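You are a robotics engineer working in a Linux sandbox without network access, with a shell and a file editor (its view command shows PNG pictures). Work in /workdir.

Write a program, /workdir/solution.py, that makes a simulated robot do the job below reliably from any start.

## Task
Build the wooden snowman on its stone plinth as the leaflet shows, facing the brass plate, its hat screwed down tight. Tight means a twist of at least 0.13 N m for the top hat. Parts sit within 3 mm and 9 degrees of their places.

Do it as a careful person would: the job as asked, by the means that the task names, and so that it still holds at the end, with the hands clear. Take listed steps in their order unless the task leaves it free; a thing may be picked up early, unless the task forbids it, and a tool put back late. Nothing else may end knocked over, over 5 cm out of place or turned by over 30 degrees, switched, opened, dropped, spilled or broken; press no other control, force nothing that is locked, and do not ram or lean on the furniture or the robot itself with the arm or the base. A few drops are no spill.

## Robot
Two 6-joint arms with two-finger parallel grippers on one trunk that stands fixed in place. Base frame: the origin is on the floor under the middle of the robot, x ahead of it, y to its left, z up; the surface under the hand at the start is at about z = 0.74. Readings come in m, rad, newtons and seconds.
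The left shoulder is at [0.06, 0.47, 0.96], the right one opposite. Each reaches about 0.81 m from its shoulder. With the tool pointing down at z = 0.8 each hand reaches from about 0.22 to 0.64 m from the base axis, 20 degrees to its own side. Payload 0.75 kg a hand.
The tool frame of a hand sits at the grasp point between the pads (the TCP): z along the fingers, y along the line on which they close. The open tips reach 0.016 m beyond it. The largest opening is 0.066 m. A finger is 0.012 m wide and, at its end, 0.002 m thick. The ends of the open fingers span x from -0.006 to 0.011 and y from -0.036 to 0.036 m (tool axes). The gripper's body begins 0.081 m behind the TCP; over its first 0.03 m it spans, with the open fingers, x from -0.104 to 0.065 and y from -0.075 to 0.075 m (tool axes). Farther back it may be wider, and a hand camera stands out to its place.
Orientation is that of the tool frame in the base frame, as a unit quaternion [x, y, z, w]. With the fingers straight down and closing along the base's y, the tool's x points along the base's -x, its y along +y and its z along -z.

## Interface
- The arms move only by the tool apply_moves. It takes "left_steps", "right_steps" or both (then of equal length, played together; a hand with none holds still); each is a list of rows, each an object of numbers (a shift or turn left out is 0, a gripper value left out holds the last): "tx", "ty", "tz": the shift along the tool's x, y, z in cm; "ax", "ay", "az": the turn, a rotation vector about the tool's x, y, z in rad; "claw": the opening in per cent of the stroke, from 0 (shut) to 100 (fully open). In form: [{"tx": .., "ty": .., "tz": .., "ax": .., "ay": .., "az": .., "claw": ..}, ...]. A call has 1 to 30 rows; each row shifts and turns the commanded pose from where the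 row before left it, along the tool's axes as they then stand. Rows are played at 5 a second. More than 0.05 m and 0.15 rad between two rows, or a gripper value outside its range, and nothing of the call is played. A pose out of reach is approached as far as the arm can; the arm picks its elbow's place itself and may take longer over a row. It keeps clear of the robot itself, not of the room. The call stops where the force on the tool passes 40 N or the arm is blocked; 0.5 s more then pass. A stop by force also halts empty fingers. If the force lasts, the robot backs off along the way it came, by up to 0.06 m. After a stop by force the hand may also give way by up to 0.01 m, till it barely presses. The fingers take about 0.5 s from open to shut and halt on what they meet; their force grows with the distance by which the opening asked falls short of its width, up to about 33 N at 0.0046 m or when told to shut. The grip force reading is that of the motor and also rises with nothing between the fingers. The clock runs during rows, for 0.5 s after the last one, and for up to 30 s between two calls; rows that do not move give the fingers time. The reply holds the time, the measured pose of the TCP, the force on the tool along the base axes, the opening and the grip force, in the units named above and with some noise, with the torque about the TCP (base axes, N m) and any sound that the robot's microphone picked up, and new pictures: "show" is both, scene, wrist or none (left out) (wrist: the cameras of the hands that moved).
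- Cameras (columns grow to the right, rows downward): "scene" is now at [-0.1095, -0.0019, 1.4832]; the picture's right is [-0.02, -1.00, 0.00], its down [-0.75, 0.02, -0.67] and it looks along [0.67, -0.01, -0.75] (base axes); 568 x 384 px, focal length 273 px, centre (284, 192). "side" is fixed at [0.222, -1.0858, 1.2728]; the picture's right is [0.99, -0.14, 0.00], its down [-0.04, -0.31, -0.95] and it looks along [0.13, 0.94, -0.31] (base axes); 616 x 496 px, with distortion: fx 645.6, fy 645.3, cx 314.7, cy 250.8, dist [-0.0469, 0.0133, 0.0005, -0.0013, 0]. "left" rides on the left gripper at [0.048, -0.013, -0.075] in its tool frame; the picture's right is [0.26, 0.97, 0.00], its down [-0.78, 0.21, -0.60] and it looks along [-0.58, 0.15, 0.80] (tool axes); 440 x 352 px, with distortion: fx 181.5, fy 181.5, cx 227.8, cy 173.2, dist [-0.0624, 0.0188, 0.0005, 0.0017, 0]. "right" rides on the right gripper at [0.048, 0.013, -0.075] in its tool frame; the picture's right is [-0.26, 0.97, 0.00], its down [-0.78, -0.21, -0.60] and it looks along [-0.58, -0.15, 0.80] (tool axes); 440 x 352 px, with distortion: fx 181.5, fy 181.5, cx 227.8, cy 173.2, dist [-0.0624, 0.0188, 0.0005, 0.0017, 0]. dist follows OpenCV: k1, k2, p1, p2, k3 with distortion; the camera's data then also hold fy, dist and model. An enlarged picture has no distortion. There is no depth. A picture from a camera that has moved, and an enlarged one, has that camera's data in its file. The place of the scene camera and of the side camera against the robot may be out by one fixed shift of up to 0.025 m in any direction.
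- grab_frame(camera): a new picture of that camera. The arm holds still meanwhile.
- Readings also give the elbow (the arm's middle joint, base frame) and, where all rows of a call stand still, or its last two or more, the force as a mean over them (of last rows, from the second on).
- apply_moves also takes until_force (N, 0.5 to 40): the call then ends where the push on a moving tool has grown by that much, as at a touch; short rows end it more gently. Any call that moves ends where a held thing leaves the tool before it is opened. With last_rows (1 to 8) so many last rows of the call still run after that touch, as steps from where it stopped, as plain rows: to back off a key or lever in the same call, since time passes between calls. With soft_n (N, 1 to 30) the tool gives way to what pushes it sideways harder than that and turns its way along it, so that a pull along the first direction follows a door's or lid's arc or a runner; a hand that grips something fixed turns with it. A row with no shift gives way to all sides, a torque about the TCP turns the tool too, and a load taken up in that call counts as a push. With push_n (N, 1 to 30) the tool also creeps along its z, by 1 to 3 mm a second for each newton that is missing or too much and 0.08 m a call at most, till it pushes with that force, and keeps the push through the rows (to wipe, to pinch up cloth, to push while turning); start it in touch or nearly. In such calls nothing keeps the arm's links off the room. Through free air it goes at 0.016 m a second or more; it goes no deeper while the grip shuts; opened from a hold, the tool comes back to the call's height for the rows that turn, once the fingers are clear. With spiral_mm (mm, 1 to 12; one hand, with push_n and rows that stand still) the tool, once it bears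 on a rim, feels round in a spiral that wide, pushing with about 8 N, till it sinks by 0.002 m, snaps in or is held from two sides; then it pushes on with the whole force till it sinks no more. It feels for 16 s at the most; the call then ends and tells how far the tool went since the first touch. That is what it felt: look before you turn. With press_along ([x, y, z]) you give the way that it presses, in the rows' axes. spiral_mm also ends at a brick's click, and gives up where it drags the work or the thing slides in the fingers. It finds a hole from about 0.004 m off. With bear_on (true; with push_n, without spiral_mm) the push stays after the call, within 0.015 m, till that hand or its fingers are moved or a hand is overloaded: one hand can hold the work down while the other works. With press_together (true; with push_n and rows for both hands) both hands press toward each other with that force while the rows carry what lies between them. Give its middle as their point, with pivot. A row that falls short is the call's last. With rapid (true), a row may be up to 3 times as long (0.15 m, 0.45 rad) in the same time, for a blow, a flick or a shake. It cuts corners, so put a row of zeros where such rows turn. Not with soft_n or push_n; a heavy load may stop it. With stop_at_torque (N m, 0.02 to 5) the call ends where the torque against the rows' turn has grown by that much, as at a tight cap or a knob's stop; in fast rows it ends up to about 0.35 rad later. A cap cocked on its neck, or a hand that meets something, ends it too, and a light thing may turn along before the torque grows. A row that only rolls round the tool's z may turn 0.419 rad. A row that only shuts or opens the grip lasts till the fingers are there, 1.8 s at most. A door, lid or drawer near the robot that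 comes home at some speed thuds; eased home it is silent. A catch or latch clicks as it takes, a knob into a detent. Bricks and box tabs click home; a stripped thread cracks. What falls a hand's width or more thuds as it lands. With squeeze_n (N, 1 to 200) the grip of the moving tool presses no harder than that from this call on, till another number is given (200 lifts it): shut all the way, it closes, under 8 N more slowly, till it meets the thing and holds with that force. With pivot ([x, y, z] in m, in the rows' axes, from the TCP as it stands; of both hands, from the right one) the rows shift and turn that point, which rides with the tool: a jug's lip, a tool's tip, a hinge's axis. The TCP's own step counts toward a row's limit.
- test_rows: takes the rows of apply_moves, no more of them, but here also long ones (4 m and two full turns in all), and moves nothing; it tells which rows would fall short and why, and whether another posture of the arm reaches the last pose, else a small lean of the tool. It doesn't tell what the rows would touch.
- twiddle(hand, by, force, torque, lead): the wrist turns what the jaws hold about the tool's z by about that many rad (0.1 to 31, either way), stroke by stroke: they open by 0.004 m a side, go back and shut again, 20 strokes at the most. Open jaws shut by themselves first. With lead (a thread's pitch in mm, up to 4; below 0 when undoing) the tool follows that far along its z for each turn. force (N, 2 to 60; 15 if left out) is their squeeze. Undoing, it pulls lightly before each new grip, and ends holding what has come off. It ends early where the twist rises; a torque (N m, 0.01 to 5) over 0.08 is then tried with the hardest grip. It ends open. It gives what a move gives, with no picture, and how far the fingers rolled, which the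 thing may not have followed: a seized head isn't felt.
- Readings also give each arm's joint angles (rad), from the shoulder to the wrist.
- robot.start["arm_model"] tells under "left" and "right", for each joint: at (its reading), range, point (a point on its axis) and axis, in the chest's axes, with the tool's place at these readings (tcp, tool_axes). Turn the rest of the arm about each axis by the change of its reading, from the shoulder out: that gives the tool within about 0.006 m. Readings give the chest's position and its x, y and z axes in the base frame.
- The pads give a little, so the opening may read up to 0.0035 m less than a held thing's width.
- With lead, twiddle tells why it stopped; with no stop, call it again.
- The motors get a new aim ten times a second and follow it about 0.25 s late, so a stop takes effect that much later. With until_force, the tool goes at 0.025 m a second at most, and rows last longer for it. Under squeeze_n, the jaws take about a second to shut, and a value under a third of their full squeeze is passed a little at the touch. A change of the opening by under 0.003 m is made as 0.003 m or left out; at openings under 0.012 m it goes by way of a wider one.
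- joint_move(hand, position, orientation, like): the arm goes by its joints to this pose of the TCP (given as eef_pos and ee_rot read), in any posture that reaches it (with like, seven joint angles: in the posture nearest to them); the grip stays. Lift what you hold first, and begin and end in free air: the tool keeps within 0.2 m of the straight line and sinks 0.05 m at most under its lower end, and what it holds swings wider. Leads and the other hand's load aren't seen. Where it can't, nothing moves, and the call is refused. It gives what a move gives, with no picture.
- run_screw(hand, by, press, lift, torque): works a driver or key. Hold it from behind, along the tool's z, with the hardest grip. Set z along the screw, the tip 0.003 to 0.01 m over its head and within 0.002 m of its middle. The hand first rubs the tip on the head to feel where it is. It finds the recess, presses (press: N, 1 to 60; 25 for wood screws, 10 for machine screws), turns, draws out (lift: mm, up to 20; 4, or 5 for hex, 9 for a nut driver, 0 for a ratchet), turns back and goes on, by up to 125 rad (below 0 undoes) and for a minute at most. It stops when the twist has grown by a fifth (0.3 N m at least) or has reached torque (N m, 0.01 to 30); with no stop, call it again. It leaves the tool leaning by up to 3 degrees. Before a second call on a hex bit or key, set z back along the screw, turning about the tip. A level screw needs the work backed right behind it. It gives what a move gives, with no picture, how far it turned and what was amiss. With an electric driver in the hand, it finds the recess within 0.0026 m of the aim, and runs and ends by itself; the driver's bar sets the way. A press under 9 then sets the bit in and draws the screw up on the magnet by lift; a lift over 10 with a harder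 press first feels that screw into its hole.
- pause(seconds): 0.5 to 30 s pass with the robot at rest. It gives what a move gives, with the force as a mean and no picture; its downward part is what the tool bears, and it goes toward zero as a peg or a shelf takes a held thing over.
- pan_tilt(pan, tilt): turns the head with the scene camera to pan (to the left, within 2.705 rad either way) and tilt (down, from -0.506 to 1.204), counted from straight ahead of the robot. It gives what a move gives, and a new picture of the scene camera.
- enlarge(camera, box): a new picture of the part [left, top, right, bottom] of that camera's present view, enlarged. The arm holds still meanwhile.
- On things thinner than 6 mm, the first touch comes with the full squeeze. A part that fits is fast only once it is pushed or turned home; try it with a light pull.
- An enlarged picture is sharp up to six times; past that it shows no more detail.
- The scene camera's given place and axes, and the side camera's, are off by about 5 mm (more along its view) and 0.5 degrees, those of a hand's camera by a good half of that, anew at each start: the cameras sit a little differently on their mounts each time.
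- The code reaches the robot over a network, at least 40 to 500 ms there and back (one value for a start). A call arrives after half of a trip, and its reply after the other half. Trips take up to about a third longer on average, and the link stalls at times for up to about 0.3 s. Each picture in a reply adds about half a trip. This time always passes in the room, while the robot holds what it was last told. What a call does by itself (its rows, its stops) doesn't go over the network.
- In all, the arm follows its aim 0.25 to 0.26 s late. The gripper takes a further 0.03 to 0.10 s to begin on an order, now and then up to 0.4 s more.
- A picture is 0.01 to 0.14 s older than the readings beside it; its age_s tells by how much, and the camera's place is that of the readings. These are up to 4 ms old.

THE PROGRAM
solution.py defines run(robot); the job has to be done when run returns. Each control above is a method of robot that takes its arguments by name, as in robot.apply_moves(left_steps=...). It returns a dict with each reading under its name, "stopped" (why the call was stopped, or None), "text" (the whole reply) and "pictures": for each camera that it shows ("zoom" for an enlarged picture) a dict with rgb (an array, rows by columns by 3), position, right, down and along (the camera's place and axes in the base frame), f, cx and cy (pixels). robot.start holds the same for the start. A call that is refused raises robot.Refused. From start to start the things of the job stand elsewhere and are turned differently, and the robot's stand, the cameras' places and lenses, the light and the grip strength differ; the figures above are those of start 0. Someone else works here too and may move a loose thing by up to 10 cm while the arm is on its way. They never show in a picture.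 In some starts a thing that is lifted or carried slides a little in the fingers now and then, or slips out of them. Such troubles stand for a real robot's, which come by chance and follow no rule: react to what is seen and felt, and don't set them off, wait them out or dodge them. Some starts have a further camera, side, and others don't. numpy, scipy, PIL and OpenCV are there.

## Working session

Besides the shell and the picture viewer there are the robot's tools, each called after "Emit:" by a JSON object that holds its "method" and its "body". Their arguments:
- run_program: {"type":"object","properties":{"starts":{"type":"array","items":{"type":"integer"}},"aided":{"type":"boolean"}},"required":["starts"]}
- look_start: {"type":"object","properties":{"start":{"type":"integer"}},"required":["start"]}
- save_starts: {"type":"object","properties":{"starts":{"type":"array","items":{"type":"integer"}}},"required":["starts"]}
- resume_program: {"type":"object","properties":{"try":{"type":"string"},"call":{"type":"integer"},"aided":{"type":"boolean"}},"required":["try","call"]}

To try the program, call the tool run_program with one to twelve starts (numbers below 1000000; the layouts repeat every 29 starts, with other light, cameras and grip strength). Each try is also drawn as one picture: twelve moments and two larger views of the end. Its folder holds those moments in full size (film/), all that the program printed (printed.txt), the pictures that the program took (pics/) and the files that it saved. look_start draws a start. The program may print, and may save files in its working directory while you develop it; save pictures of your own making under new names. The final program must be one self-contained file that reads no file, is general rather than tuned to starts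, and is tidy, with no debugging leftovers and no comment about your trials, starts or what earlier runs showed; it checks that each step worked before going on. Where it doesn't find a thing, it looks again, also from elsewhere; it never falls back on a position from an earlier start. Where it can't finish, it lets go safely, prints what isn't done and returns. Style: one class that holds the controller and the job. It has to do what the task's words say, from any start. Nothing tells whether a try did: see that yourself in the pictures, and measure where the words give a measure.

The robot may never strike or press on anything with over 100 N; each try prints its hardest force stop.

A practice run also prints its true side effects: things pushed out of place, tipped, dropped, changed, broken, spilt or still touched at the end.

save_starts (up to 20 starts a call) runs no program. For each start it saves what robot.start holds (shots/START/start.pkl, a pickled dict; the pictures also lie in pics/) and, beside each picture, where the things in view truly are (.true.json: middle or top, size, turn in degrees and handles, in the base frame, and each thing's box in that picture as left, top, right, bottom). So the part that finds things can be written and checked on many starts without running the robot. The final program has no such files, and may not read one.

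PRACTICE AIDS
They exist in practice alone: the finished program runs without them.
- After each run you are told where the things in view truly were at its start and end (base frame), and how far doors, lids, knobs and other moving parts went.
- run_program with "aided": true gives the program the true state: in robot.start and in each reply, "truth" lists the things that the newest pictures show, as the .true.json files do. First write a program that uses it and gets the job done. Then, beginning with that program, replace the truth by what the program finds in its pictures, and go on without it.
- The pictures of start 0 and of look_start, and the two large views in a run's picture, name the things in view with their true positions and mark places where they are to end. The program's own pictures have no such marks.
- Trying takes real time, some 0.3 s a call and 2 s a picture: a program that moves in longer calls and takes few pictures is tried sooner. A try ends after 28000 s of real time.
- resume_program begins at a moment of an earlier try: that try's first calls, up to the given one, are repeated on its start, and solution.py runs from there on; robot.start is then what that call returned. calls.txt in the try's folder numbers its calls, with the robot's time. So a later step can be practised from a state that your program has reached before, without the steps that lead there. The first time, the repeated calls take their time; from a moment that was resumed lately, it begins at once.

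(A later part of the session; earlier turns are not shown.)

```bash
cd /workdir; cat src/g_builder.py src/h_see.py src/h_tsurvey.py
```

```text
# ---------------------------------------------------------------- the controller and the job

PARKED = np.array([0, -.3, 1.6, 0, 1.55, 0])
FIRM, CLUTCH, LIGHT = 200, 17, 5
REGRIP, TIGHT = 5.0, .2
ON_TABLE, IN_FINGERS = doubt(5 * Z, (6, 6, 0)), doubt((.7, 7, .7), (3.5, .2, 3.5))
GRIPPED = doubt(1, (.5, .2, .5))
IN_HOLE, SEATED = doubt((2, 2, 6), (.4, .4, 5)), doubt((1.5, 1.5, 6), .5)
ON_THREAD = doubt((.5, .5, 0), (.2, .2, 2))
POKES = np.array([(0, 0), (1.1, 0), (-1.1, 0), (2.2, 0), (-2.2, 0), (.6, .9), (-.6, -.9), (.6, -.9), (-.6, .9),
                  (3.3, 0), (-3.3, 0), (1.7, .9), (-1.7, -.9), (1.7, -.9), (-1.7, .9)]) * MM


class Trouble(Exception):
    """A step did not work."""


class Builder:
    def __init__(self, robot):
        self.robot = robot
        self.things, self.head, self.bare = {}, None, np.zeros((0, 3))
        self.tight = self.shaken = False
        self.arms = [self.new_arm(name, side) for name, side in SIDES.items()]
        self.note(robot.start)
        for name in ('plinth', 'block', 'leaflet', *PARTS):
            self.add(name)

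    def new_arm(self, name, side):
        """An arm's state. `error` is what its readings lack: six joint angles and a shift of its base."""
        start = self.robot.start
        joints = read_joints(start, name)
        hand = body(tool_at(side, joints))
        lens = picture(start['pictures'][name])
        camera = body(inverse(hand.frame) @ lens.told, parent=hand)
        return Record(name=name, side=side, hand=hand, camera=camera, lens=lens, fingers=body(np.eye(4), parent=hand, margin=1.5 * MM),
                      command=joints, lags=np.zeros((3, 6)), error=np.zeros(9), held=None, place=None, joints=joints,
                      spread=np.diag(np.array([.012, .015, .015, .045, .045, .045, .014, .014, .01]) ** 2))

    # ------------------------------------------------------------ readings and motion

    def note(self, reply):
        for arm in self.arms:
            joints = read_joints(reply, arm.name)
            way = np.linalg.norm(joints - arm.joints)
            arm.spread = arm.spread + way * np.diag(np.r_[[.004] * 6, [.001] * 3] ** 2)
            arm.joints, arm.width = joints, reply[arm.name + '_grip_width']
            arm.torque = np.dot(reply[arm.name + '_wrist_torque'], tool_at(arm.side, joints)[:3, 2])
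            arm.hand.frame = self.true_tool(arm, joints)
        return reply

    def true_tool(self, arm, joints):
        return shift(arm.error[6:]) @ tool_at(arm.side, joints + arm.error[:6])

    def solve(self, arm, tools):
        joints = joints_for(arm.side, shift(-arm.error[6:]) @ tools) - arm.error[:6]
        if not within(joints).all():
            raise Trouble(f'a pose is out of the {arm.name} arm\'s reach')
        return joints

    def play(self, arm, path, **options):
        """Takes the joints along a path, aiming past it by as much as each joint sags and sticks.
        Gives the way that each joint last turned."""
        here, ways, rows = arm.joints, np.zeros(6, int), []
        for joints in path:
            turning = np.abs(joints - here) > .0007
            ways, here = np.where(turning, np.sign(joints - here), ways).astype(int), np.where(turning, joints, here)
            sag, play = sticking(arm.side, here)
            command = here + sag + ways * play + arm.lags[ways, range(6)]
            step = twist(tool_at(arm.side, arm.command), tool_at(arm.side, command))
            parts = 1 + int(max(np.linalg.norm(step[:3]) / .145, np.linalg.norm(step[3:]) / .048))
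            for share in np.linspace(arm.command, command, parts + 1)[1:]:
                step = twist(tool_at(arm.side, arm.command), tool_at(arm.side, share)) * (1, 1, 1, 100, 100, 100)
                rows.append(dict(zip(('ax', 'ay', 'az', 'tx', 'ty', 'tz'), step.tolist())))
                arm.command = share
        rows.append({})
        for first in range(0, len(rows), 30):
            reply = self.note(self.robot.apply_moves(**{arm.name + '_steps': rows[first:first + 30]}, **options))
            if reply['stopped']:
                arm.command = arm.joints + sticking(arm.side, arm.joints)[0] / 2
                raise Trouble(f'the {arm.name} arm was stopped: {reply["stopped"]}')
        return ways

    def follow(self, arm, path):
        """Plays a path through free air and learns from its end how far the joints lag each way."""
        ways = self.play(arm, path)
        if np.abs(arm.joints - path[-1]).max() > .08:
            raise Trouble(f'the {arm.name} arm fell short')
        arm.lags[ways, range(6)] += np.abs(ways) * np.clip((path[-1] - arm.joints) * .3, -.003, .003)

    def line(self, arm, tool, pace=12 * MM):
        """The joints' path along a straight line to a tool pose, easing off at its end."""
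        start = arm.hand.frame
        step = twist(start, tool)
        count = int(np.ceil(max(np.linalg.norm(step[3:]) / pace, np.linalg.norm(step[:3]) / .06, 1e-3) * 1.5))
        shares = np.sin(np.linspace(0, np.pi / 2, count + 1)[1:])
        return self.solve(arm, np.array([moved(start, step * share) for share in shares]))

    def glide(self, arm, tool, pace=12 * MM):
        self.follow(arm, self.line(arm, tool, pace))

    def known(self):
        return [thing for thing in self.things.values() if not any(item.lost for item in lineage(thing))]

    def solids(self, but=None):
        return TRUNK + [s for thing in self.known() if thing is not but for s in solids_at(thing.shape, world(thing))]

    def room(self, arm, joints, solids):
        """How much room the hand, the forearm and a held part have at some joint angles."""
        frames = shift(arm.error[6:]) @ chain(arm.side, joints + arm.error[:6])[0]
        finger = FINGER_SKIN[::2] + Y * arm.width / 2
        points = [finger, finger * (1, -1, 1), PALM_SKIN]
        if arm.held:
            points.append(carry(arm.held.frame, arm.held.skin))
        points = carry(frames[-1], np.vstack(points))
        forearm = np.linspace(frames[2, :3, 3], frames[3, :3, 3], 8)[2:]
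        return min(gaps(points, solids, .04).min(), points[:, 2].min() - TABLE, gaps(forearm, solids, .09).min() - .05)

    def roomy(self, arm, tool, need):
        """Whether the hand can take a pose and has so much room there."""
        joints = joints_for(arm.side, tool) - arm.error[:6]
        return strain(arm.side, tool) < np.inf and self.room(arm, joints, self.solids(but=arm.held)) > need

    def spaced(self, arm, corners):
        """A path through joint angles, in steps that fit into rows."""
        path = []
        for start, end in zip(corners, corners[1:]):
            tools = [tool_at(arm.side, joints) for joints in np.linspace(start, end, 7)]
            steps = np.array([twist(*pair) for pair in zip(tools, tools[1:])])
            count = 6 * max(np.linalg.norm(steps[:, 3:], axis=1).max() / .03, np.linalg.norm(steps[:, :3], axis=1).max() / .11)
            path += list(np.linspace(start, end, 2 + int(max(count, np.abs(end - start).max() / .12)))[1:])
        return path

    def travel(self, arm, goal):
        """Goes to the joint angles by a way that keeps clear of all things."""
        start, solids = arm.joints, self.solids(but=arm.held)
        ends = [(tool_at(arm.side, joints)[:3, 3], self.room(arm, joints, solids)) for joints in (start, goal)]

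        def clear(joints):
            place = tool_at(arm.side, joints)[:3, 3]
            need = min(.03, *(.7 * room - MM + .15 * np.linalg.norm(place - end) for end, room in ends))
            return self.room(arm, joints, solids) >= need

        def raised(joints, height):
            higher = joints_for(arm.side, shift(Z * height) @ tool_at(arm.side, joints))
            straight = np.abs(higher - joints).max() < 1 and higher[2] > min(joints[2], .8) and within(higher)
            return higher if straight else joints - (0, height / .45, 0, 0, 0, 0)

        heights = sorted(itertools.product((0, .04, .08, .14, .22), repeat=2), key=sum)
        detours = [[raised(start, first), raised(goal, second)] for first, second in heights]
        chance = np.random.default_rng(0)
        for count in range(150):
            drawn_in = [np.where((0, 1, 1, 0, 0, 0), PARKED, joints) for joints in (start, goal)] * (count % 2)
            corners = [raised(start, chance.uniform(0, .15)), *drawn_in, raised(goal, chance.uniform(0, .15))]
            detours.append(np.clip(corners + chance.normal(0, count / 1000, (len(corners), 6)), *(LIMITS.T + [[.1], [-.1]])))
        for detour in detours:
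            path = self.spaced(arm, [start, *detour, goal])
            halves = [(first + second) / 2 for first, second in zip([start] + path, path)]
            if all(map(clear, path)) and all(map(clear, halves)):
                return self.follow(arm, path[:-1] + [path[-1] + (path[-2] - path[-1]) * share for share in (.4, .1, 0)])
        raise Trouble(f'no clear way for the {arm.name} arm')

    def park(self, arm):
        """Takes an arm out of the way, and there ties its commanded pose to a known one again."""
        if np.abs(arm.joints - PARKED).max() > .1:
            self.travel(arm, PARKED)
            tool = tool_at(arm.side, PARKED)
            self.note(self.robot.joint_move(hand=arm.name, position=tool[:3, 3].tolist(),
                                            orientation=Rotation.from_matrix(tool[:3, :3]).as_quat().tolist(),
                                            like=np.insert(PARKED, 2, 0).tolist()))
            arm.command, arm.lags = PARKED, np.zeros((3, 6))

    def claw(self, arm, width, squeeze=FIRM):
        rows = [{'claw': float(np.clip(100 * width / WIDEST, 0, 100))}, {}]
        self.note(self.robot.apply_moves(**{arm.name + '_steps': rows}, squeeze_n=squeeze))

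    # ------------------------------------------------------------ seeing with a hand's camera

    def snap(self, arm, focus=None):
        """An undistorted picture of all that a hand's camera sees, or an enlarged one of some points."""
        size = arm.lens.size
        middle = half = size / 2
        if focus is not None:
            places = pixels(arm.lens, carry(inverse(world(arm.camera)), focus))
            half = half * np.clip(((np.ptp(places, axis=0) + 30) / size).max(), 1 / 3, 1)
            middle = np.clip((places.min(0) + places.max(0)) / 2, half, size - half)
        box = np.rint(np.r_[middle - half, middle + half]).astype(int).tolist()
        return picture(self.robot.enlarge(camera=arm.name, box=box)['pictures']['zoom'])

    def sights(self, pic, camera, things, screens):
        return [Record(pic=pic, camera=camera, body=thing, screens=[other for other in screens if other is not thing])
                for thing in things]

    def calibrate_camera(self, arm):
        """Finds how the camera truly sits on its hand from the finger tips in its picture."""
        pic = self.snap(arm)
        arm.fingers.shape = both_fingers(FINGER_TIP, arm.width)
        sights = self.sights(pic, loosen(arm.camera, doubt(.3, 3)), [arm.fingers], [])
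        search(sights, [arm.camera])
        refine(sights, [arm.camera])
        self.show(sights)
        return sights[0].support > .7

    def match(self, pic, camera, mover, things, fingers=(), subject=None):
        """Fits the body that bears the camera, and the things in view. The subject, and what fits badly, is
        sought farther off; what still doesn't fit is left out. Gives the names of those things."""
        sights = [sight for sight in self.sights(pic, camera, things, [*self.known(), *fingers]) if len(outline(sight).points) > 8]
        before, missed = [(item, item.frame, item.spread) for item in [mover] + things], []
        while True:
            for item, item.frame, spread in before:
                loosen(item, spread if item is mover else spread + item.sway * .002)
            if not sights:
                return missed
            bodies = [mover] + [sight.body for sight in sights]
            search([sight for sight in sights if sight.body.parent is not mover], [mover])
            for sight in sights:
                if sight.body.parent is None:
                    search([sight], [sight.body], 1500)
            refine(sights, bodies, (6, 3, 2))
            for sight in [sight for sight in sights if sight.support < .45 or sight.body is subject]:
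                refind(sight, fingers)
            refine(sights, bodies, (2,))
            self.show(sights)
            poor = [sight.body.name for sight in sights if sight.support < .4 and sight.count > 15]
            for sight in sights:
                if sight.count > 15:
                    sight.body.amiss = sight.support < .33
            if not poor:
                return missed
            sights, missed = [sight for sight in sights if sight.body.name not in poor], missed + poor

    def look(self, arm, *needed, focus=None):
        """Fits the hand's true pose, and the things near it, to a fresh picture of the hand's camera."""
        arm.view, arm.fingers.shape = self.snap(arm, focus), both_fingers(WHOLE_FINGER, arm.width)
        believed = arm.hand.frame
        rates = np.hstack([joint_rates(arm.side, arm.joints + arm.error[:6], shift(-arm.error[6:]) @ believed),
                           np.vstack([np.zeros((3, 3)), believed[:3, :3].T])])
        expected = rates @ arm.spread @ rates.T + doubt(.03, .15)
        near = [thing for thing in self.known()
                if thing.kind != 'leaflet' and np.linalg.norm(world(thing)[:3, 3] - believed[:3, 3]) < .4]
        if arm.held and arm.held.parent is arm.hand:
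            arm.held.frame, arm.held.spread = arm.held.anchor, about(inverse(arm.held.anchor), GRIPPED)
        missed = self.match(arm.view, arm.camera, loosen(arm.hand, expected), near, [arm.fingers], arm.held)
        gain = arm.spread @ rates.T @ np.linalg.inv(expected)
        self.innovation = twist(believed, arm.hand.frame)
        arm.error = arm.error + gain @ twist(believed, arm.hand.frame)
        arm.spread = arm.spread - gain @ (expected - arm.hand.spread) @ gain.T
        tall = [self.things[name] for name in ('plinth', 'block') if self.things[name].amiss]
        for thing in [*needed, *tall]:
            if thing.name in missed:
                raise Trouble(f'the {thing.name} is not where it was')

    def show(self, sights):
        pass

    def vantage(self, point, direction, distance, arms=None):
        """Brings an empty hand's camera to look at a point from about a direction, and gives its arm."""
        rays = [(0, direction)] + [(tilt, rot(swing(Z, direction) + 1e-9) @ rot(spoke * tilt * DEG) @ Z)
                                   for tilt in (15, 30, 45) for spoke in spokes(8)]
        options = []
        for arm, (tilt, ray) in itertools.product([arm for arm in arms or self.arms if not arm.held], rays):
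            gaze = pose(swing(Z, unit((-.3, 0, .95))), arm.camera.frame[:3, 3])
            tools = pose(swing(Z, -ray + 1e-9), point + ray * distance) @ SPINS @ inverse(gaze)
            ways = np.abs(joints_for(arm.side, tools) - arm.joints).max(1)
            options += [(cost, arm, tool) for cost, tool in zip(strain(arm.side, tools) + tilt / 15 + ways / 4, tools) if cost < np.inf]
        for _, arm, tool in sorted(options, key=lambda option: option[0]):
            if self.roomy(arm, tool, min(.035, distance / 9)):
                self.use(arm)
                self.claw(arm, WIDEST)
                self.travel(arm, self.solve(arm, tool))
                return arm
        raise Trouble('no hand can look there')

    def inspect(self, thing):
        """Looks at a part from a safe distance along its axis, and finds anew how it is turned about that axis."""
        frame, turns, seated = world(thing), PARTS[thing.name].turns, self.entered(thing)
        direction = frame[:3, 2] if seated else unit(Z - .5 * frame[:3, 1] * (thing.kind in ('buttoned', 'head')))
        arm = self.vantage(carry(frame, PARTS[thing.name].grips[0].point), direction, .15 if seated else .2)
        self.look(arm, thing)
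        if turns < ROUND and thing.parent is not self.things['block']:
            self.look(arm, thing, focus=carry(world(thing), thing.skin))
            turn_to_fit(self.sights(arm.view, arm.camera, [thing], self.known() + [arm.fingers])[0], 2 * np.pi / turns, 4)
        print('inspect', thing.name, twist(frame, world(thing)) / np.repeat([DEG, MM], 3), np.sqrt(thing.spread[2, 2]) / DEG)

    def watch(self, arm, place, guided):
        """Looks closely at the held part by a place, and gives its twist from the seat. Where a hole or a
        post guides the part, that tells how it lies in the fingers."""
        thing = arm.held
        mouth = carry(self.seat(place, place.entry), np.multiply(cuboid((-20, 20), (-20, 20), (-30, 0)), MM))
        if guided:
            self.lodge(thing, place, (1, 1, 1, 0, 0, 1))
        try:
            self.look(arm, thing, *filter(None, [place.base]), focus=np.vstack([mouth, carry(world(thing), thing.skin)]))
        finally:
            if guided:
                self.hold(arm, thing)
        return twist(self.seat(place), world(thing))
    # ------------------------------------------------------------ finding things

    def panorama(self):
        """A sharp picture of the table from the head, pieced together from enlarged ones at one brightness."""
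        raw = self.note(self.robot.pan_tilt(pan=0, tilt=.95))['pictures']['scene']
        whole, zoom = picture(raw), 4
        corners = pixels(whole, carry(inverse(whole.told), cuboid((.15, .8), (-.56, .56), (TABLE, TABLE + .19))))
        low, high = np.maximum(corners.min(0), 0).astype(int), np.minimum(corners.max(0), whole.size).astype(int)
        step = whole.size // zoom
        canvas = np.zeros((*(zoom * (high - low))[::-1], 3), np.float32)
        starts = [np.linspace(first, last - size, int(np.ceil((last - first) / size))).astype(int).tolist()
                  for first, last, size in zip(low, high, step)]
        for left, top in itertools.product(*starts):
            box = [left, top, left + int(step[0]), top + int(step[1])]
            tile = np.float32(self.robot.enlarge(camera='scene', box=box)['pictures']['zoom']['rgb'])
            small = cv2.resize(tile, tuple(step.tolist()), interpolation=cv2.INTER_AREA)
            gain = np.median((raw['rgb'][top:box[3], left:box[2]] + 1.0) / (small + 1), axis=(0, 1))
            (x, y), (width, height) = zoom * ((left, top) - low), zoom * step
            canvas[y:y + height, x:x + width] = cv2.resize(tile, (width, height)) * gain
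        return lens_picture(canvas, whole.focal * zoom, (whole.centre + .5 - low) * zoom - .5, whole.told)

    def seek(self, pic, camera, thing, middle, reach):
        """Searches a picture for a lost thing, with all that rides on it, on the table around a point."""
        riders = [other for other in self.things.values() if any(item is thing for item in lineage(other))]
        probe = body(np.eye(4), shape=shape(*[placed(other.shape, inverse(world(thing)) @ world(other)) for other in riders]))
        big = thing.name not in PARTS
        pitch = (6 if big else 3) * MM
        spots = np.stack(np.meshgrid(*[np.arange(at_ - size, at_ + size, pitch) for at_, size in zip(middle, reach)], 0), -1).reshape(-1, 3)
        spots = spots[gaps(spots + Z * (TABLE + 10 * MM), self.solids()[len(TRUNK):]) > 10 * MM]
        turns = np.linspace(-np.pi, np.pi, 60, endpoint=False) if big else (0, .5, 1)
        rests = np.array([standing(thing.kind, 0, 0, turn) for turn in turns])
        scale = pic.focal / np.linalg.norm(world(camera)[:3, 3] - (*middle, TABLE))
        sight = Record(pic=pic, camera=camera, body=probe, screens=self.known())
        before, results = (camera.frame, camera.spread * (camera is self.head)), []
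        for probe.frame in scan(shrunk(pic, max(1, .8 * pitch * scale)), camera, probe, rests, spots, 12):
            camera.frame = before[0]
            bodies = [loosen(probe, doubt(2 * Z * big, (4, 4, 0))), loosen(camera, before[1])]
            search([sight], [probe])
            refine([sight], bodies)
            if not big:
                turn_to_fit(sight, 2 * np.pi / PARTS[thing.name].turns)
            results.append((sight.support * (sight.count > 15), probe.frame, camera.frame, camera.spread))
            if results[-1][0] > .9:
                break
        print('seek', thing.name, [round(float(r[0]), 2) for r in results])
        support, frame, *fitted = max(results, key=lambda result: result[0], default=(0, None))
        camera.frame, camera.spread = fitted if support > .65 else before
        if support > .65:
            thing.frame, thing.parent, thing.lost = frame, None, False
            self.attach(thing, None, ON_TABLE)
            thing.spread = doubt((1 if big else 4) * Z, (1.5, 1.5, 0))

    def bare_table(self, pic):
        """The spots around which the head camera sees nothing but table."""
        spots = np.stack(np.meshgrid(np.arange(.26, .56, .02), np.arange(-.34, .35, .02), TABLE), -1).reshape(-1, 3)
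        around = np.vstack([spokes(24) * radius for radius in (.01, .025, .04, .055)])
        places = pixels(pic, carry(inverse(world(self.head)), spots[:, None] + around))
        columns, rows = np.moveaxis(np.clip(np.rint(places), 0, pic.size - 1).astype(int), -1, 0)
        colours = np.log(pic.colours[rows, columns] + 10)
        even = np.ptp(colours, axis=1).max(1) < .25
        plain = np.abs(colours.mean(1) - np.median(colours[even], axis=(0, 1))).max(1) < .2 if even.any() else even
        vacated = [(*thing.frame[:2, 3], TABLE) for thing in self.known() if thing.name in PARTS and thing.parent is None]
        return np.vstack([spots[even & plain], *vacated])

    def survey(self):
        """Parks the arms, checks in the head camera's view what stands on the table, and seeks what is lost."""
        for arm in self.arms:
            self.park(arm)
        pic = self.panorama()
        if self.head is None:
            self.head = body(pic.told, about(pose(pic.told[:3, :3].T), doubt((.4, .4, 0), (0, 0, 14))))
        else:
            loosen(self.head, doubt(.1, 2))
            standing_things = [thing for thing in self.known() if thing.parent is None]
            for name in self.match(pic, self.head, self.head, standing_things):
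                self.things[name].lost = True
        for thing in self.things.values():
            thing.amiss = False
            if thing.lost:
                self.seek(pic, self.head, thing, *((.72, 0), (.16, .35)) if thing.kind == 'leaflet' else ((.45, 0), (.25, .5)))
        self.bare = np.vstack([self.bare, self.bare_table(pic)])

    def seek_by_hand(self, thing):
        """Seeks a lost thing with a hand's camera: around its last place, and then all over the table."""
        for middle in [thing.frame[:2, 3]] * (thing.frame[2, 3] > 0) + [(x, y) for y in (0, .25, -.25) for x in (.52, .33)]:
            try:
                arm = self.vantage(np.r_[middle, TABLE], Z, .34)
            except Trouble:
                continue
            self.look(arm)
            self.seek(self.snap(arm), arm.camera, thing, middle, (.14, .16))
            if not thing.lost:
                return
        raise Trouble(f'the {thing.name} is nowhere to be seen')
```

```bash
cd /workdir; cat src/i_plan.py src/j_hands.py
```

```text
    # ------------------------------------------------------------ choosing the way for a part

    def add(self, name):
        """Enters a thing: a trimming at its home on the block, any other as yet to be found."""
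        kind, home = (PARTS[name].kind, PARTS[name].home) if name in PARTS else (name, None)
        thing = self.things[name] = body(np.eye(4), name=name, kind=kind, shape=SHAPES[kind], skin=skin(SHAPES[kind], 6 * MM))
        thing.lost, thing.early = home is None, False
        if home:
            thing.frame = home.mouth @ shift(-Z * home.depth)
            thing.parent, thing.bed = self.things[home.host], home.depth
            thing.sway, thing.spread = SEATED, doubt((2, 2, 2 * (kind == 'earmuffs')), .5)

    def attach(self, thing, parent, sway, bed=0.0):
        """Lets a thing ride on a hand or another thing, or lie on the table, from where it is now.
        `sway` is how it may shift there, and `bed` how deep it sits in its parent."""
        thing.frame = world(thing) if parent is None else inverse(world(parent)) @ world(thing)
        thing.parent, thing.sway, thing.spread, thing.bed, thing.trust = parent, sway, sway / 16, bed, 1

    def hold(self, arm, thing):
        """Lets a part ride in the fingers. One camera tells a slim part's distance badly, so it is trusted little."""
        self.attach(thing, arm.hand, about(inverse(world(thing)) @ arm.hand.frame, IN_FINGERS))
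        arm.held, thing.anchor, thing.trust = thing, thing.frame, .02 if PARTS[thing.name].peg else 1

    def lodge(self, thing, place, free):
        """Lets a part ride at a place, with those of its deviations from the seat that are free there."""
        self.attach(thing, place.base, IN_HOLE if place.entry else ON_TABLE, place.entry)
        thing.frame = moved(place.seat, twist(place.seat, thing.frame) * free)

    def settle(self, thing, place):
        """Lets a peg sink to the floor of an upright hole, or droop by its play in a slanting one."""
        down, middle = -world(thing)[2, :3], shift(Z * place.entry / 2)
        if down[2] < -.9:
            thing.frame = thing.frame @ shift(-Z * twist(place.seat, thing.frame)[5] / 2)
        else:
            thing.frame = thing.frame @ middle @ pose(unit(np.cross(Z, down)) * DROOP) @ inverse(middle)
            thing.spread = thing.sway = doubt((.4, .4, 3), (.1, .1, 1.5))

    def seat(self, place, height=0.0):
        return (place.seat if place.base is None else world(place.base) @ place.seat) @ shift(Z * height)

    def goal(self, thing):
        """A part's seat on the plinth; `ahead` is the cost that remains after each turn of it there."""
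        item = PARTS[thing.name]
        seat = inverse(PARTS[item.host].seat) @ item.seat if item.host in PARTS else item.seat
        return Record(base=self.things[item.host], seat=seat, entry=item.entry, drops=item.drops, final=True,
                      ahead=np.where(np.arange(ROUND) % (ROUND // item.turns), np.inf, 0))

    def misfit(self, thing):
        """How a part lies against the nearest of its right poses on the plinth, as a twist; and that pose."""
        item = PARTS[thing.name]
        seats = world(self.things['plinth']) @ item.seat @ SPINS[::ROUND // item.turns]
        offs = np.array([twist(seat, world(thing)) for seat in seats])
        turn = np.linalg.norm(offs[:, :3], axis=1).argmin()
        return offs[turn] * (1, 1, item.turns < ROUND, 1, 1, 1), turn * (ROUND // item.turns)

    def entered(self, thing):
        """Whether a part is on its post or in its hole, though maybe not all the way or turned amiss."""
        off = twist(self.seat(self.goal(thing)), world(thing))
        return np.hypot(*off[3:5]) < 4 * MM and -4 * MM < off[5] < PARTS[thing.name].entry - 2 * MM

    def stopovers(self, thing):
        """Places where a part can wait for a new grip: empty holes for a peg, else free spots on the table."""
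        item, solids, places = PARTS[thing.name], self.solids(but=thing), []
        for hole in UPRIGHT_HOLES + [item.home] * (thing.kind == 'nose') if item.peg else ():
            base, entry = self.things[hole.host], min(hole.depth, item.peg)
            if gaps(carry(world(base) @ hole.mouth, [Z * 5 * MM]), solids)[0] > 2 * MM:
                places.append(Record(base=base, seat=hole.mouth @ shift(-Z * entry), entry=entry))
        if not item.peg:
            places = [Record(base=None, seat=standing(thing.kind, *spot), entry=0.0) for spot in self.free_spots(thing)]
        return [Record(**vars(place), drops=(min(place.entry, 2 * MM),), final=False, ahead=np.full(ROUND, np.inf)) for place in places]

    def free_spots(self, thing):
        """The roomiest spots of bare table to the left, in the middle and to the right."""
        solids = [s for other in self.known() if other is not thing for s in solids_at(other.shape, world(other))]
        room = gaps(self.bare + Z * 15 * MM, solids, .1)
        spots = []
        for middle in ((.36, .22), (.3, 0), (.45, 0), (.36, -.22)):
            merit = np.where(room > 45 * MM, room - .3 * np.linalg.norm(self.bare[:, :2] - middle, axis=1), -np.inf)
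            if np.isfinite(merit).any() and tuple(self.bare[merit.argmax(), :2]) not in spots:
                spots.append(tuple(self.bare[merit.argmax(), :2]))
        return spots

    def leave_costs(self, arm, holds, place, solids):
        frame = self.seat(place)
        return grip_costs(arm.side, holds, frame, frame[:3, 2] * (place.entry + HOVER), solids, place.drops)

    def coming(self, thing):
        """The solids of the parts that are mounted before a part, at their seats."""
        earlier = itertools.takewhile(lambda item: item is not PARTS[thing.name], PARTS.values())
        return [s for item in earlier for s in solids_at(SHAPES[item.kind], world(self.things['plinth']) @ item.seat)]

    def routes(self, thing, detours):
        """The places where a part can go next, and the cost of bringing it home by each arm, grip and side."""
        holds, solids = PARTS[thing.name].grips, self.solids(but=thing) + self.coming(thing) * thing.early
        places = [self.goal(thing)] + (self.stopovers(thing) if detours else [])
        costs = [np.array([turnings(self.leave_costs(arm, holds, place, solids)[0]) for arm in self.arms]) for place in places]
        for first in (0, 0, int(thing.early)):
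            rest = np.min([(cost + place.ahead[:, None, None]).min(1) for cost, place in zip(costs, places)][first:], axis=0)
            rest += [hold.costs for hold in holds]
            for cost, place in zip(costs[1:], places[1:] * (not first)):
                place.ahead = REGRIP + (cost + rest[:, None]).min((0, 2, 3))
        return places[first:], rest

    def take_costs(self, thing, solids):
        run = world(thing)[:3, 2] * (thing.bed + HOVER) if thing.bed else Z * HOVER
        return np.array([grip_costs(arm.side, PARTS[thing.name].grips, world(thing), run, solids)[0] for arm in self.arms])

    def choose_grip(self, thing):
        """The arm and the grip that bring a part to its seat most easily."""
        holds, taking = PARTS[thing.name].grips, self.take_costs(thing, self.solids(but=thing))
        for detours in (thing.early, True):
            thing.places, rest = self.routes(thing, detours)
            if (taking + rest).min() < REGRIP or detours:
                break
        if (taking + rest).min() == np.inf:
            raise Trouble(f'no grip for the {thing.name}')
        which, row, spin = cheapest(taking + rest)
        print('PLAN', thing.name, (taking + rest).min(), self.arms[which].name, np.degrees(np.arccos(-holds[row].tools[0, 2, 2])), holds[row].width)
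        return self.arms[which], Record(tool=holds[row].tools[spin], width=holds[row].width)

    def direct_cost(self, thing):
        """The cost of mounting a part without setting it down on the way."""
        return (self.take_costs(thing, self.solids(but=thing)) + self.routes(thing, False)[1]).min()

    def choose_place(self, arm):
        """Where the held part goes next, as it now lies in the fingers."""
        thing = arm.held
        hold, solids = Record(tools=SPINS @ inverse(thing.frame), width=arm.width + 1.5 * MM), self.solids(but=thing)
        for _ in range(2):
            costs, drops = np.swapaxes([self.leave_costs(arm, [hold], place, solids) for place in thing.places], 0, 1)[:, :, 0]
            costs += [place.ahead for place in thing.places]
            if costs.min() < np.inf:
                which, turn = cheapest(costs)
                place = thing.places[which]
                print('PLACE', which, turn, costs.min())
                return Record(base=place.base, seat=place.seat @ SPINS[turn], entry=place.entry,
                              drop=drops[which, turn], final=place.final)
            thing.places = self.routes(thing, True)[0]
        raise Trouble(f'no place for the {thing.name}')

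    def choose_stroke(self, hat):
        """The arm, the first grip and the clockwise angle of the best stroke for turning the hat."""
        solids, options = self.solids(but=hat), []
        for arm, hold in itertools.product(self.arms, PARTS['hat'].grips[2:-1]):
            tools = world(hat) @ hold.tools
            costs, joints = strain(arm.side, tools), joints_for(arm.side, tools)
            costs += [crowding([tool, tool @ shift(-Z * STANDOFF)], opening(hold.width), solids) if cost < np.inf else 0
                      for tool, cost in zip(tools, costs)]
            for first, count in itertools.product(range(ROUND), range(3, 22)):
                spins = first - np.arange(count + 1)
                if np.abs(np.diff(joints[spins], axis=0)).max() < .6:
                    cost = costs[spins].max() + 4 * hold.costs[0] + 12 / count
                    options.append((cost, arm, Record(tool=hold.tools[first], width=hold.width), count * 2 * np.pi / ROUND))
        cost, *stroke = min(options, key=lambda option: option[0], default=[np.inf])
        if cost == np.inf:
            raise Trouble('no hand can turn the hat')
        print('STROKE', cost, stroke[0].name, np.degrees(np.arccos(-stroke[1].tool[2, 2])), stroke[2])
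        return stroke

    # ------------------------------------------------------------ taking and fitting parts

    def approach(self, arm, thing, grip):
        """Brings the open fingers before a part, and then nearly around it."""
        self.use(arm)
        self.claw(arm, opening(grip.width))
        self.travel(arm, self.solve(arm, world(thing) @ grip.tool @ shift(-Z * STANDOFF)))
        self.look(arm, thing)
        off = twist(arm.hand.frame, world(thing) @ grip.tool @ shift(-Z * STANDOFF))
        print('approach', off / np.repeat([DEG, MM], 3))
        if np.linalg.norm(off[:3]) > 20 * DEG or np.linalg.norm(off[3:]) > 20 * MM:
            raise Trouble(f'the {thing.name} lies otherwise than it did')
        self.glide(arm, world(thing) @ grip.tool @ shift(-Z * 18 * MM))
        self.look(arm, thing)

    def shut_on(self, arm, thing, grip, squeeze):
        """Steers the open fingers to their place on a part and shuts them."""
        for _ in range(4):
            off = twist(arm.hand.frame, world(thing) @ grip.tool)
            if np.abs(off[3:]).max() < 1 * MM and np.abs(off[:3]).max() < 1.5 * DEG:
                break
            self.glide(arm, world(thing) @ grip.tool)
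            self.look(arm, thing)
        off = twist(arm.hand.frame, world(thing) @ grip.tool)
        print('take off', _, off[:3] / DEG, off[3:] / MM)
        if np.abs(off[3:]).max() > 4 * MM:
            raise Trouble(f'the fingers do not get around the {thing.name}')
        self.claw(arm, 0, squeeze)
        print('width', arm.width, grip.width)
        if abs(arm.width - grip.width + 1 * MM) > 4 * MM:
            raise Trouble(f'the {thing.name} is not in the fingers')

    def grasp(self, arm, thing, grip):
        """Takes hold of a part where it is. One that sits in another is held lightly."""
        self.approach(arm, thing, grip)
        self.shut_on(arm, thing, grip, LIGHT if thing.bed else FIRM)
        arm.place = Record(base=thing.parent, seat=thing.frame, entry=thing.bed)
        thing.girth = arm.width
        self.hold(arm, thing)
        if not arm.place.entry:
            thing.anchor = shift(-Y * carry(thing.frame, grip.tool[:3, 3])[1]) @ thing.frame

    def lift(self, arm):
        """Lifts the held part, or draws it out of its hole in short steps and sees that the holder stays behind."""
        thing, source = arm.held, arm.place
        first, before = self.seat(source), thing.frame
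        if source.entry:
            height, stride = twist(first, world(thing))[5], (4 if source.entry < .04 else 30) * MM
            for _ in range(12):
                if height > source.entry - 5 * MM:
                    break
                aim = min(height + stride, source.entry - 3 * MM)
                self.play(arm, self.line(arm, first @ shift(Z * aim) @ inverse(thing.frame), 4 * MM))
                source.base.spread = source.base.spread + source.base.sway / 16
                off = self.watch(arm, source, twist(first, world(thing))[5] < source.entry - 1.5 * MM)
                height = off[5]
                print('draw', aim, off / np.repeat([DEG, MM], 3), twist(first, self.seat(source)) / np.repeat([DEG, MM], 3))
            else:
                raise Trouble(f'the {thing.name} sticks in the {source.base.name}')
            self.claw(arm, 0)
            self.glide(arm, first @ shift(Z * (source.entry + 2 * HOVER)) @ inverse(thing.frame), 6 * MM)
        else:
            self.glide(arm, shift(Z * 2 * HOVER) @ arm.hand.frame, 6 * MM)
        arm.place = None
        self.look(arm, thing, focus=carry(world(thing), thing.skin))
        print('in hand', twist(before, thing.frame) / np.repeat([DEG, MM], 3), arm.width)

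    def steer(self, arm, place, height, aside=np.zeros(3), guided=False):
        """Moves the held part to a height over its seat, and gives how far from there it is then seen."""
        base, free = place.base, height > place.entry
        tool = self.seat(place, height) @ shift(aside) @ inverse(arm.held.frame)
        (self.follow if free else self.play)(arm, self.line(arm, tool, (12 if free else 5) * MM))
        if not free and base and base.name in PARTS:
            base.spread = base.spread + doubt(1.5 * Z, .1)
        off = self.watch(arm, place, guided) - np.r_[0, 0, 0, aside]
        print('steer', round(height / MM, 1), off / np.repeat([DEG, MM], 3), aside[:2] / MM, round(heading(base.frame) / DEG, 1) if base else '')
        return off

    def line_up(self, arm, place, height, aside, tolerance, tries):
        """Brings the held part nearer and nearer to a point just over a height, till it is within the tolerance."""
        for count, hover in enumerate((4, 3, 2.5, 2, 2, 2)):
            off = self.steer(arm, place, height + hover * MM, aside)
            if count + 1 >= tries and np.hypot(*off[3:5]) < tolerance and np.abs(off[:3]).max() < 2 * DEG:
                break
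        return off

    def poke(self, arm, place, aside):
        """Lines the held part up just over its hole or post and pushes gently. Tells whether it went in."""
        snug = PARTS[arm.held.name].snug
        mouth = place.entry if snug else place.entry - STUD
        if not snug:
            self.line_up(arm, place, place.entry, aside, 1.3 * MM, 1)
        off = self.line_up(arm, place, mouth, aside, (.6 if snug else 1) * MM, 1 + snug)
        for push in (3, 6, 9):
            before, off = off, self.steer(arm, place, mouth - push * MM, aside)
            if off[5] < max(mouth - 4.3 * MM, 2 * MM):
                return True
            if off[5] > before[5] - 1 * MM:
                break
        return False

    def enter(self, arm, place):
        """Brings the held part to its hole or post and pokes, a little elsewhere each time, till it goes in.
        A peg that is stopped stands on the rim, which tells its tip's distance from the camera."""
        thing, pokes = arm.held, list(POKES)
        for height in (place.entry + STANDOFF, place.entry + 12 * MM):
            tool = self.seat(place, height) @ inverse(thing.frame)
            if height < place.entry + STANDOFF or self.roomy(arm, tool, 15 * MM):
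                self.travel(arm, self.solve(arm, tool))
                self.look(arm, thing)
        arm.place = place
        if not place.entry:
            return
        for _ in range(12):
            ray = unit(carry(inverse(self.seat(place, place.entry)), world(arm.camera)[:3, 3]))
            if self.poke(arm, place, np.dot(pokes[0], [unit(ray * (1, 1, 0)), unit(np.cross(Z, ray))])):
                return
            depth = place.entry - .4 * MM - twist(self.seat(place), world(thing))[5]
            mend = ray * depth / ray[2] if PARTS[thing.name].peg and ray[2] > .4 else 0 * ray
            print('MEND', mend / MM)
            thing.anchor = thing.frame = thing.frame @ shift(mend)
            pokes = pokes if np.hypot(*mend[:2]) > .7 * MM else pokes[1:]
            self.play(arm, self.line(arm, shift(self.seat(place)[:3, 2] * (place.entry + 7 * MM - twist(self.seat(place), world(thing))[5])) @ arm.hand.frame))
            self.watch(arm, place, False)
        raise Trouble(f'the {thing.name} does not go in')

    def push_home(self, arm, place):
        """Pushes the held part down to its seat, harder while it doesn't move."""
        thing, snug = arm.held, PARTS[arm.held.name].snug
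        if snug and place.entry:
            self.claw(arm, 0, LIGHT)
        height, push = twist(self.seat(place), world(thing))[5], 1 * MM
        for _ in range(12):
            aim = max(height - (6 if snug else 40) * MM, place.drop)
            before, height = height, self.steer(arm, place, aim - push, guided=place.entry > 0)[5]
            if height < place.drop + .5 * MM + push / 2 or push > 6 * MM:
                break
            push += 2 * MM * (height > (before + aim) / 2 or aim == place.drop)
        if place.base and place.base.name in PARTS:
            self.centre(arm, place)

    def centre(self, arm, place):
        """Turns a ball to the middle of its play on the post, by the held peg that sits in it."""
        ball = place.base
        for _ in range(3):
            off = twist(PARTS[ball.name].seat, ball.frame)[2]
            if abs(off) < 1.5 * DEG:
                break
            self.steer(arm, Record(base=ball, seat=pose(-Z * off) @ place.seat, entry=place.entry), -1 * MM, guided=True)

    def release(self, arm, place):
        """Lets the held part go at a place, backs off and looks how it sits there."""
        thing = arm.held
        self.claw(arm, opening(arm.width))
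        arm.held = arm.place = None
        self.lodge(thing, place, (0, 0, 1, 0, 0, PARTS[thing.name].snug))
        if PARTS[thing.name].peg:
            self.settle(thing, place)
        self.glide(arm, arm.hand.frame @ shift(-Z * STANDOFF))
        self.look(arm, thing, focus=np.vstack([carry(world(thing), thing.skin), self.seat(place)[:3, 3] + .03 * spokes(4)]))
        thing.sway = SEATED if place.entry else ON_TABLE
        print('left', twist(place.seat, thing.frame) / np.repeat([DEG, MM], 3))

    def adjust(self, thing):
        """Grips a part that has entered its place, and turns and pushes it home."""
        holds, solids, goal = PARTS[thing.name].grips, self.solids(but=thing), self.goal(thing)
        place = Record(base=goal.base, seat=goal.seat @ SPINS[self.misfit(thing)[1]], entry=goal.entry, drop=0.0)
        costs = [grip_costs(arm.side, holds, world(thing), Z * 0, solids)[0] + [hold.costs for hold in holds]
                 + grip_costs(arm.side, holds, self.seat(place), Z * 0, solids)[0] for arm in self.arms]
        if np.min(costs) == np.inf:
            raise Trouble(f'no grip to set the {thing.name} right')
        which, row, spin = cheapest(costs)
        arm = self.arms[which]
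        self.grasp(arm, thing, Record(tool=holds[row].tools[spin], width=holds[row].width))
        self.push_home(arm, place)
        self.release(arm, place)

    # ------------------------------------------------------------ screwing the hat down

    def turn_hat(self, arm, grip, angle):
        """Turns the hand clockwise about the hat's axis, and gives the twist that it then feels."""
        axis = arm.hand.frame @ inverse(grip.tool)
        angles = np.linspace(0, angle, 2 + int(abs(angle) / .125))[1:]
        self.play(arm, self.solve(arm, np.array([axis @ pose(-Z * part) @ grip.tool for part in angles])))
        return -arm.torque

    def felt_twist(self, arm):
        return -np.mean([self.note(self.robot.pause(seconds=.5)) and arm.torque for _ in range(3)])

    def tighten(self, arm, grip, idle):
        """Turns the hat on by small steps with the hardest grip. Tells whether the twist has risen to tight."""
        self.claw(arm, 0)
        for step in range(10):
            self.turn_hat(arm, grip, .035)
            rise = self.felt_twist(arm) - idle
            print('   rise', rise)
            if rise > TIGHT or (step > 0 and rise < .06):
                break
        return rise > TIGHT

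    def screw(self, hat):
        """Turns the hat down stroke by stroke, with a grip that slips before the thread could strip."""
        arm, grip, sweep = self.choose_stroke(hat)
        count = int(np.ceil((sweep - .3) / 1.5))
        hat.sway, twists = ON_THREAD, []
        self.approach(arm, hat, grip)
        for _ in range(int(9 * 2 * np.pi / (sweep - .3))):
            self.shut_on(arm, hat, grip, CLUTCH)
            for _ in range(count):
                twists.append(self.turn_hat(arm, grip, (sweep - .3) / count))
                idle = np.clip(np.median(twists), .03, .1)
                print('   twist', twists[-1], idle)
                if twists[-1] > idle + .1:
                    break
            down = twists[-1] > idle + .1 or self.misfit(hat)[0][5] < .8 * MM
            tight = down and self.tighten(arm, grip, idle)
            self.claw(arm, opening(grip.width))
            hat.spread = hat.spread + ON_THREAD / 4
            if tight:
                self.glide(arm, arm.hand.frame @ shift(-Z * STANDOFF))
                self.look(arm, hat)
                return
            gone = -heading(inverse(world(hat)) @ arm.hand.frame @ inverse(grip.tool))
            self.turn_hat(arm, grip, -(gone % (2 * np.pi)))
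            self.look(arm, hat)
            print('hat', self.misfit(hat)[0] / np.repeat([DEG, MM], 3))
        raise Trouble('the hat does not come tight')
```

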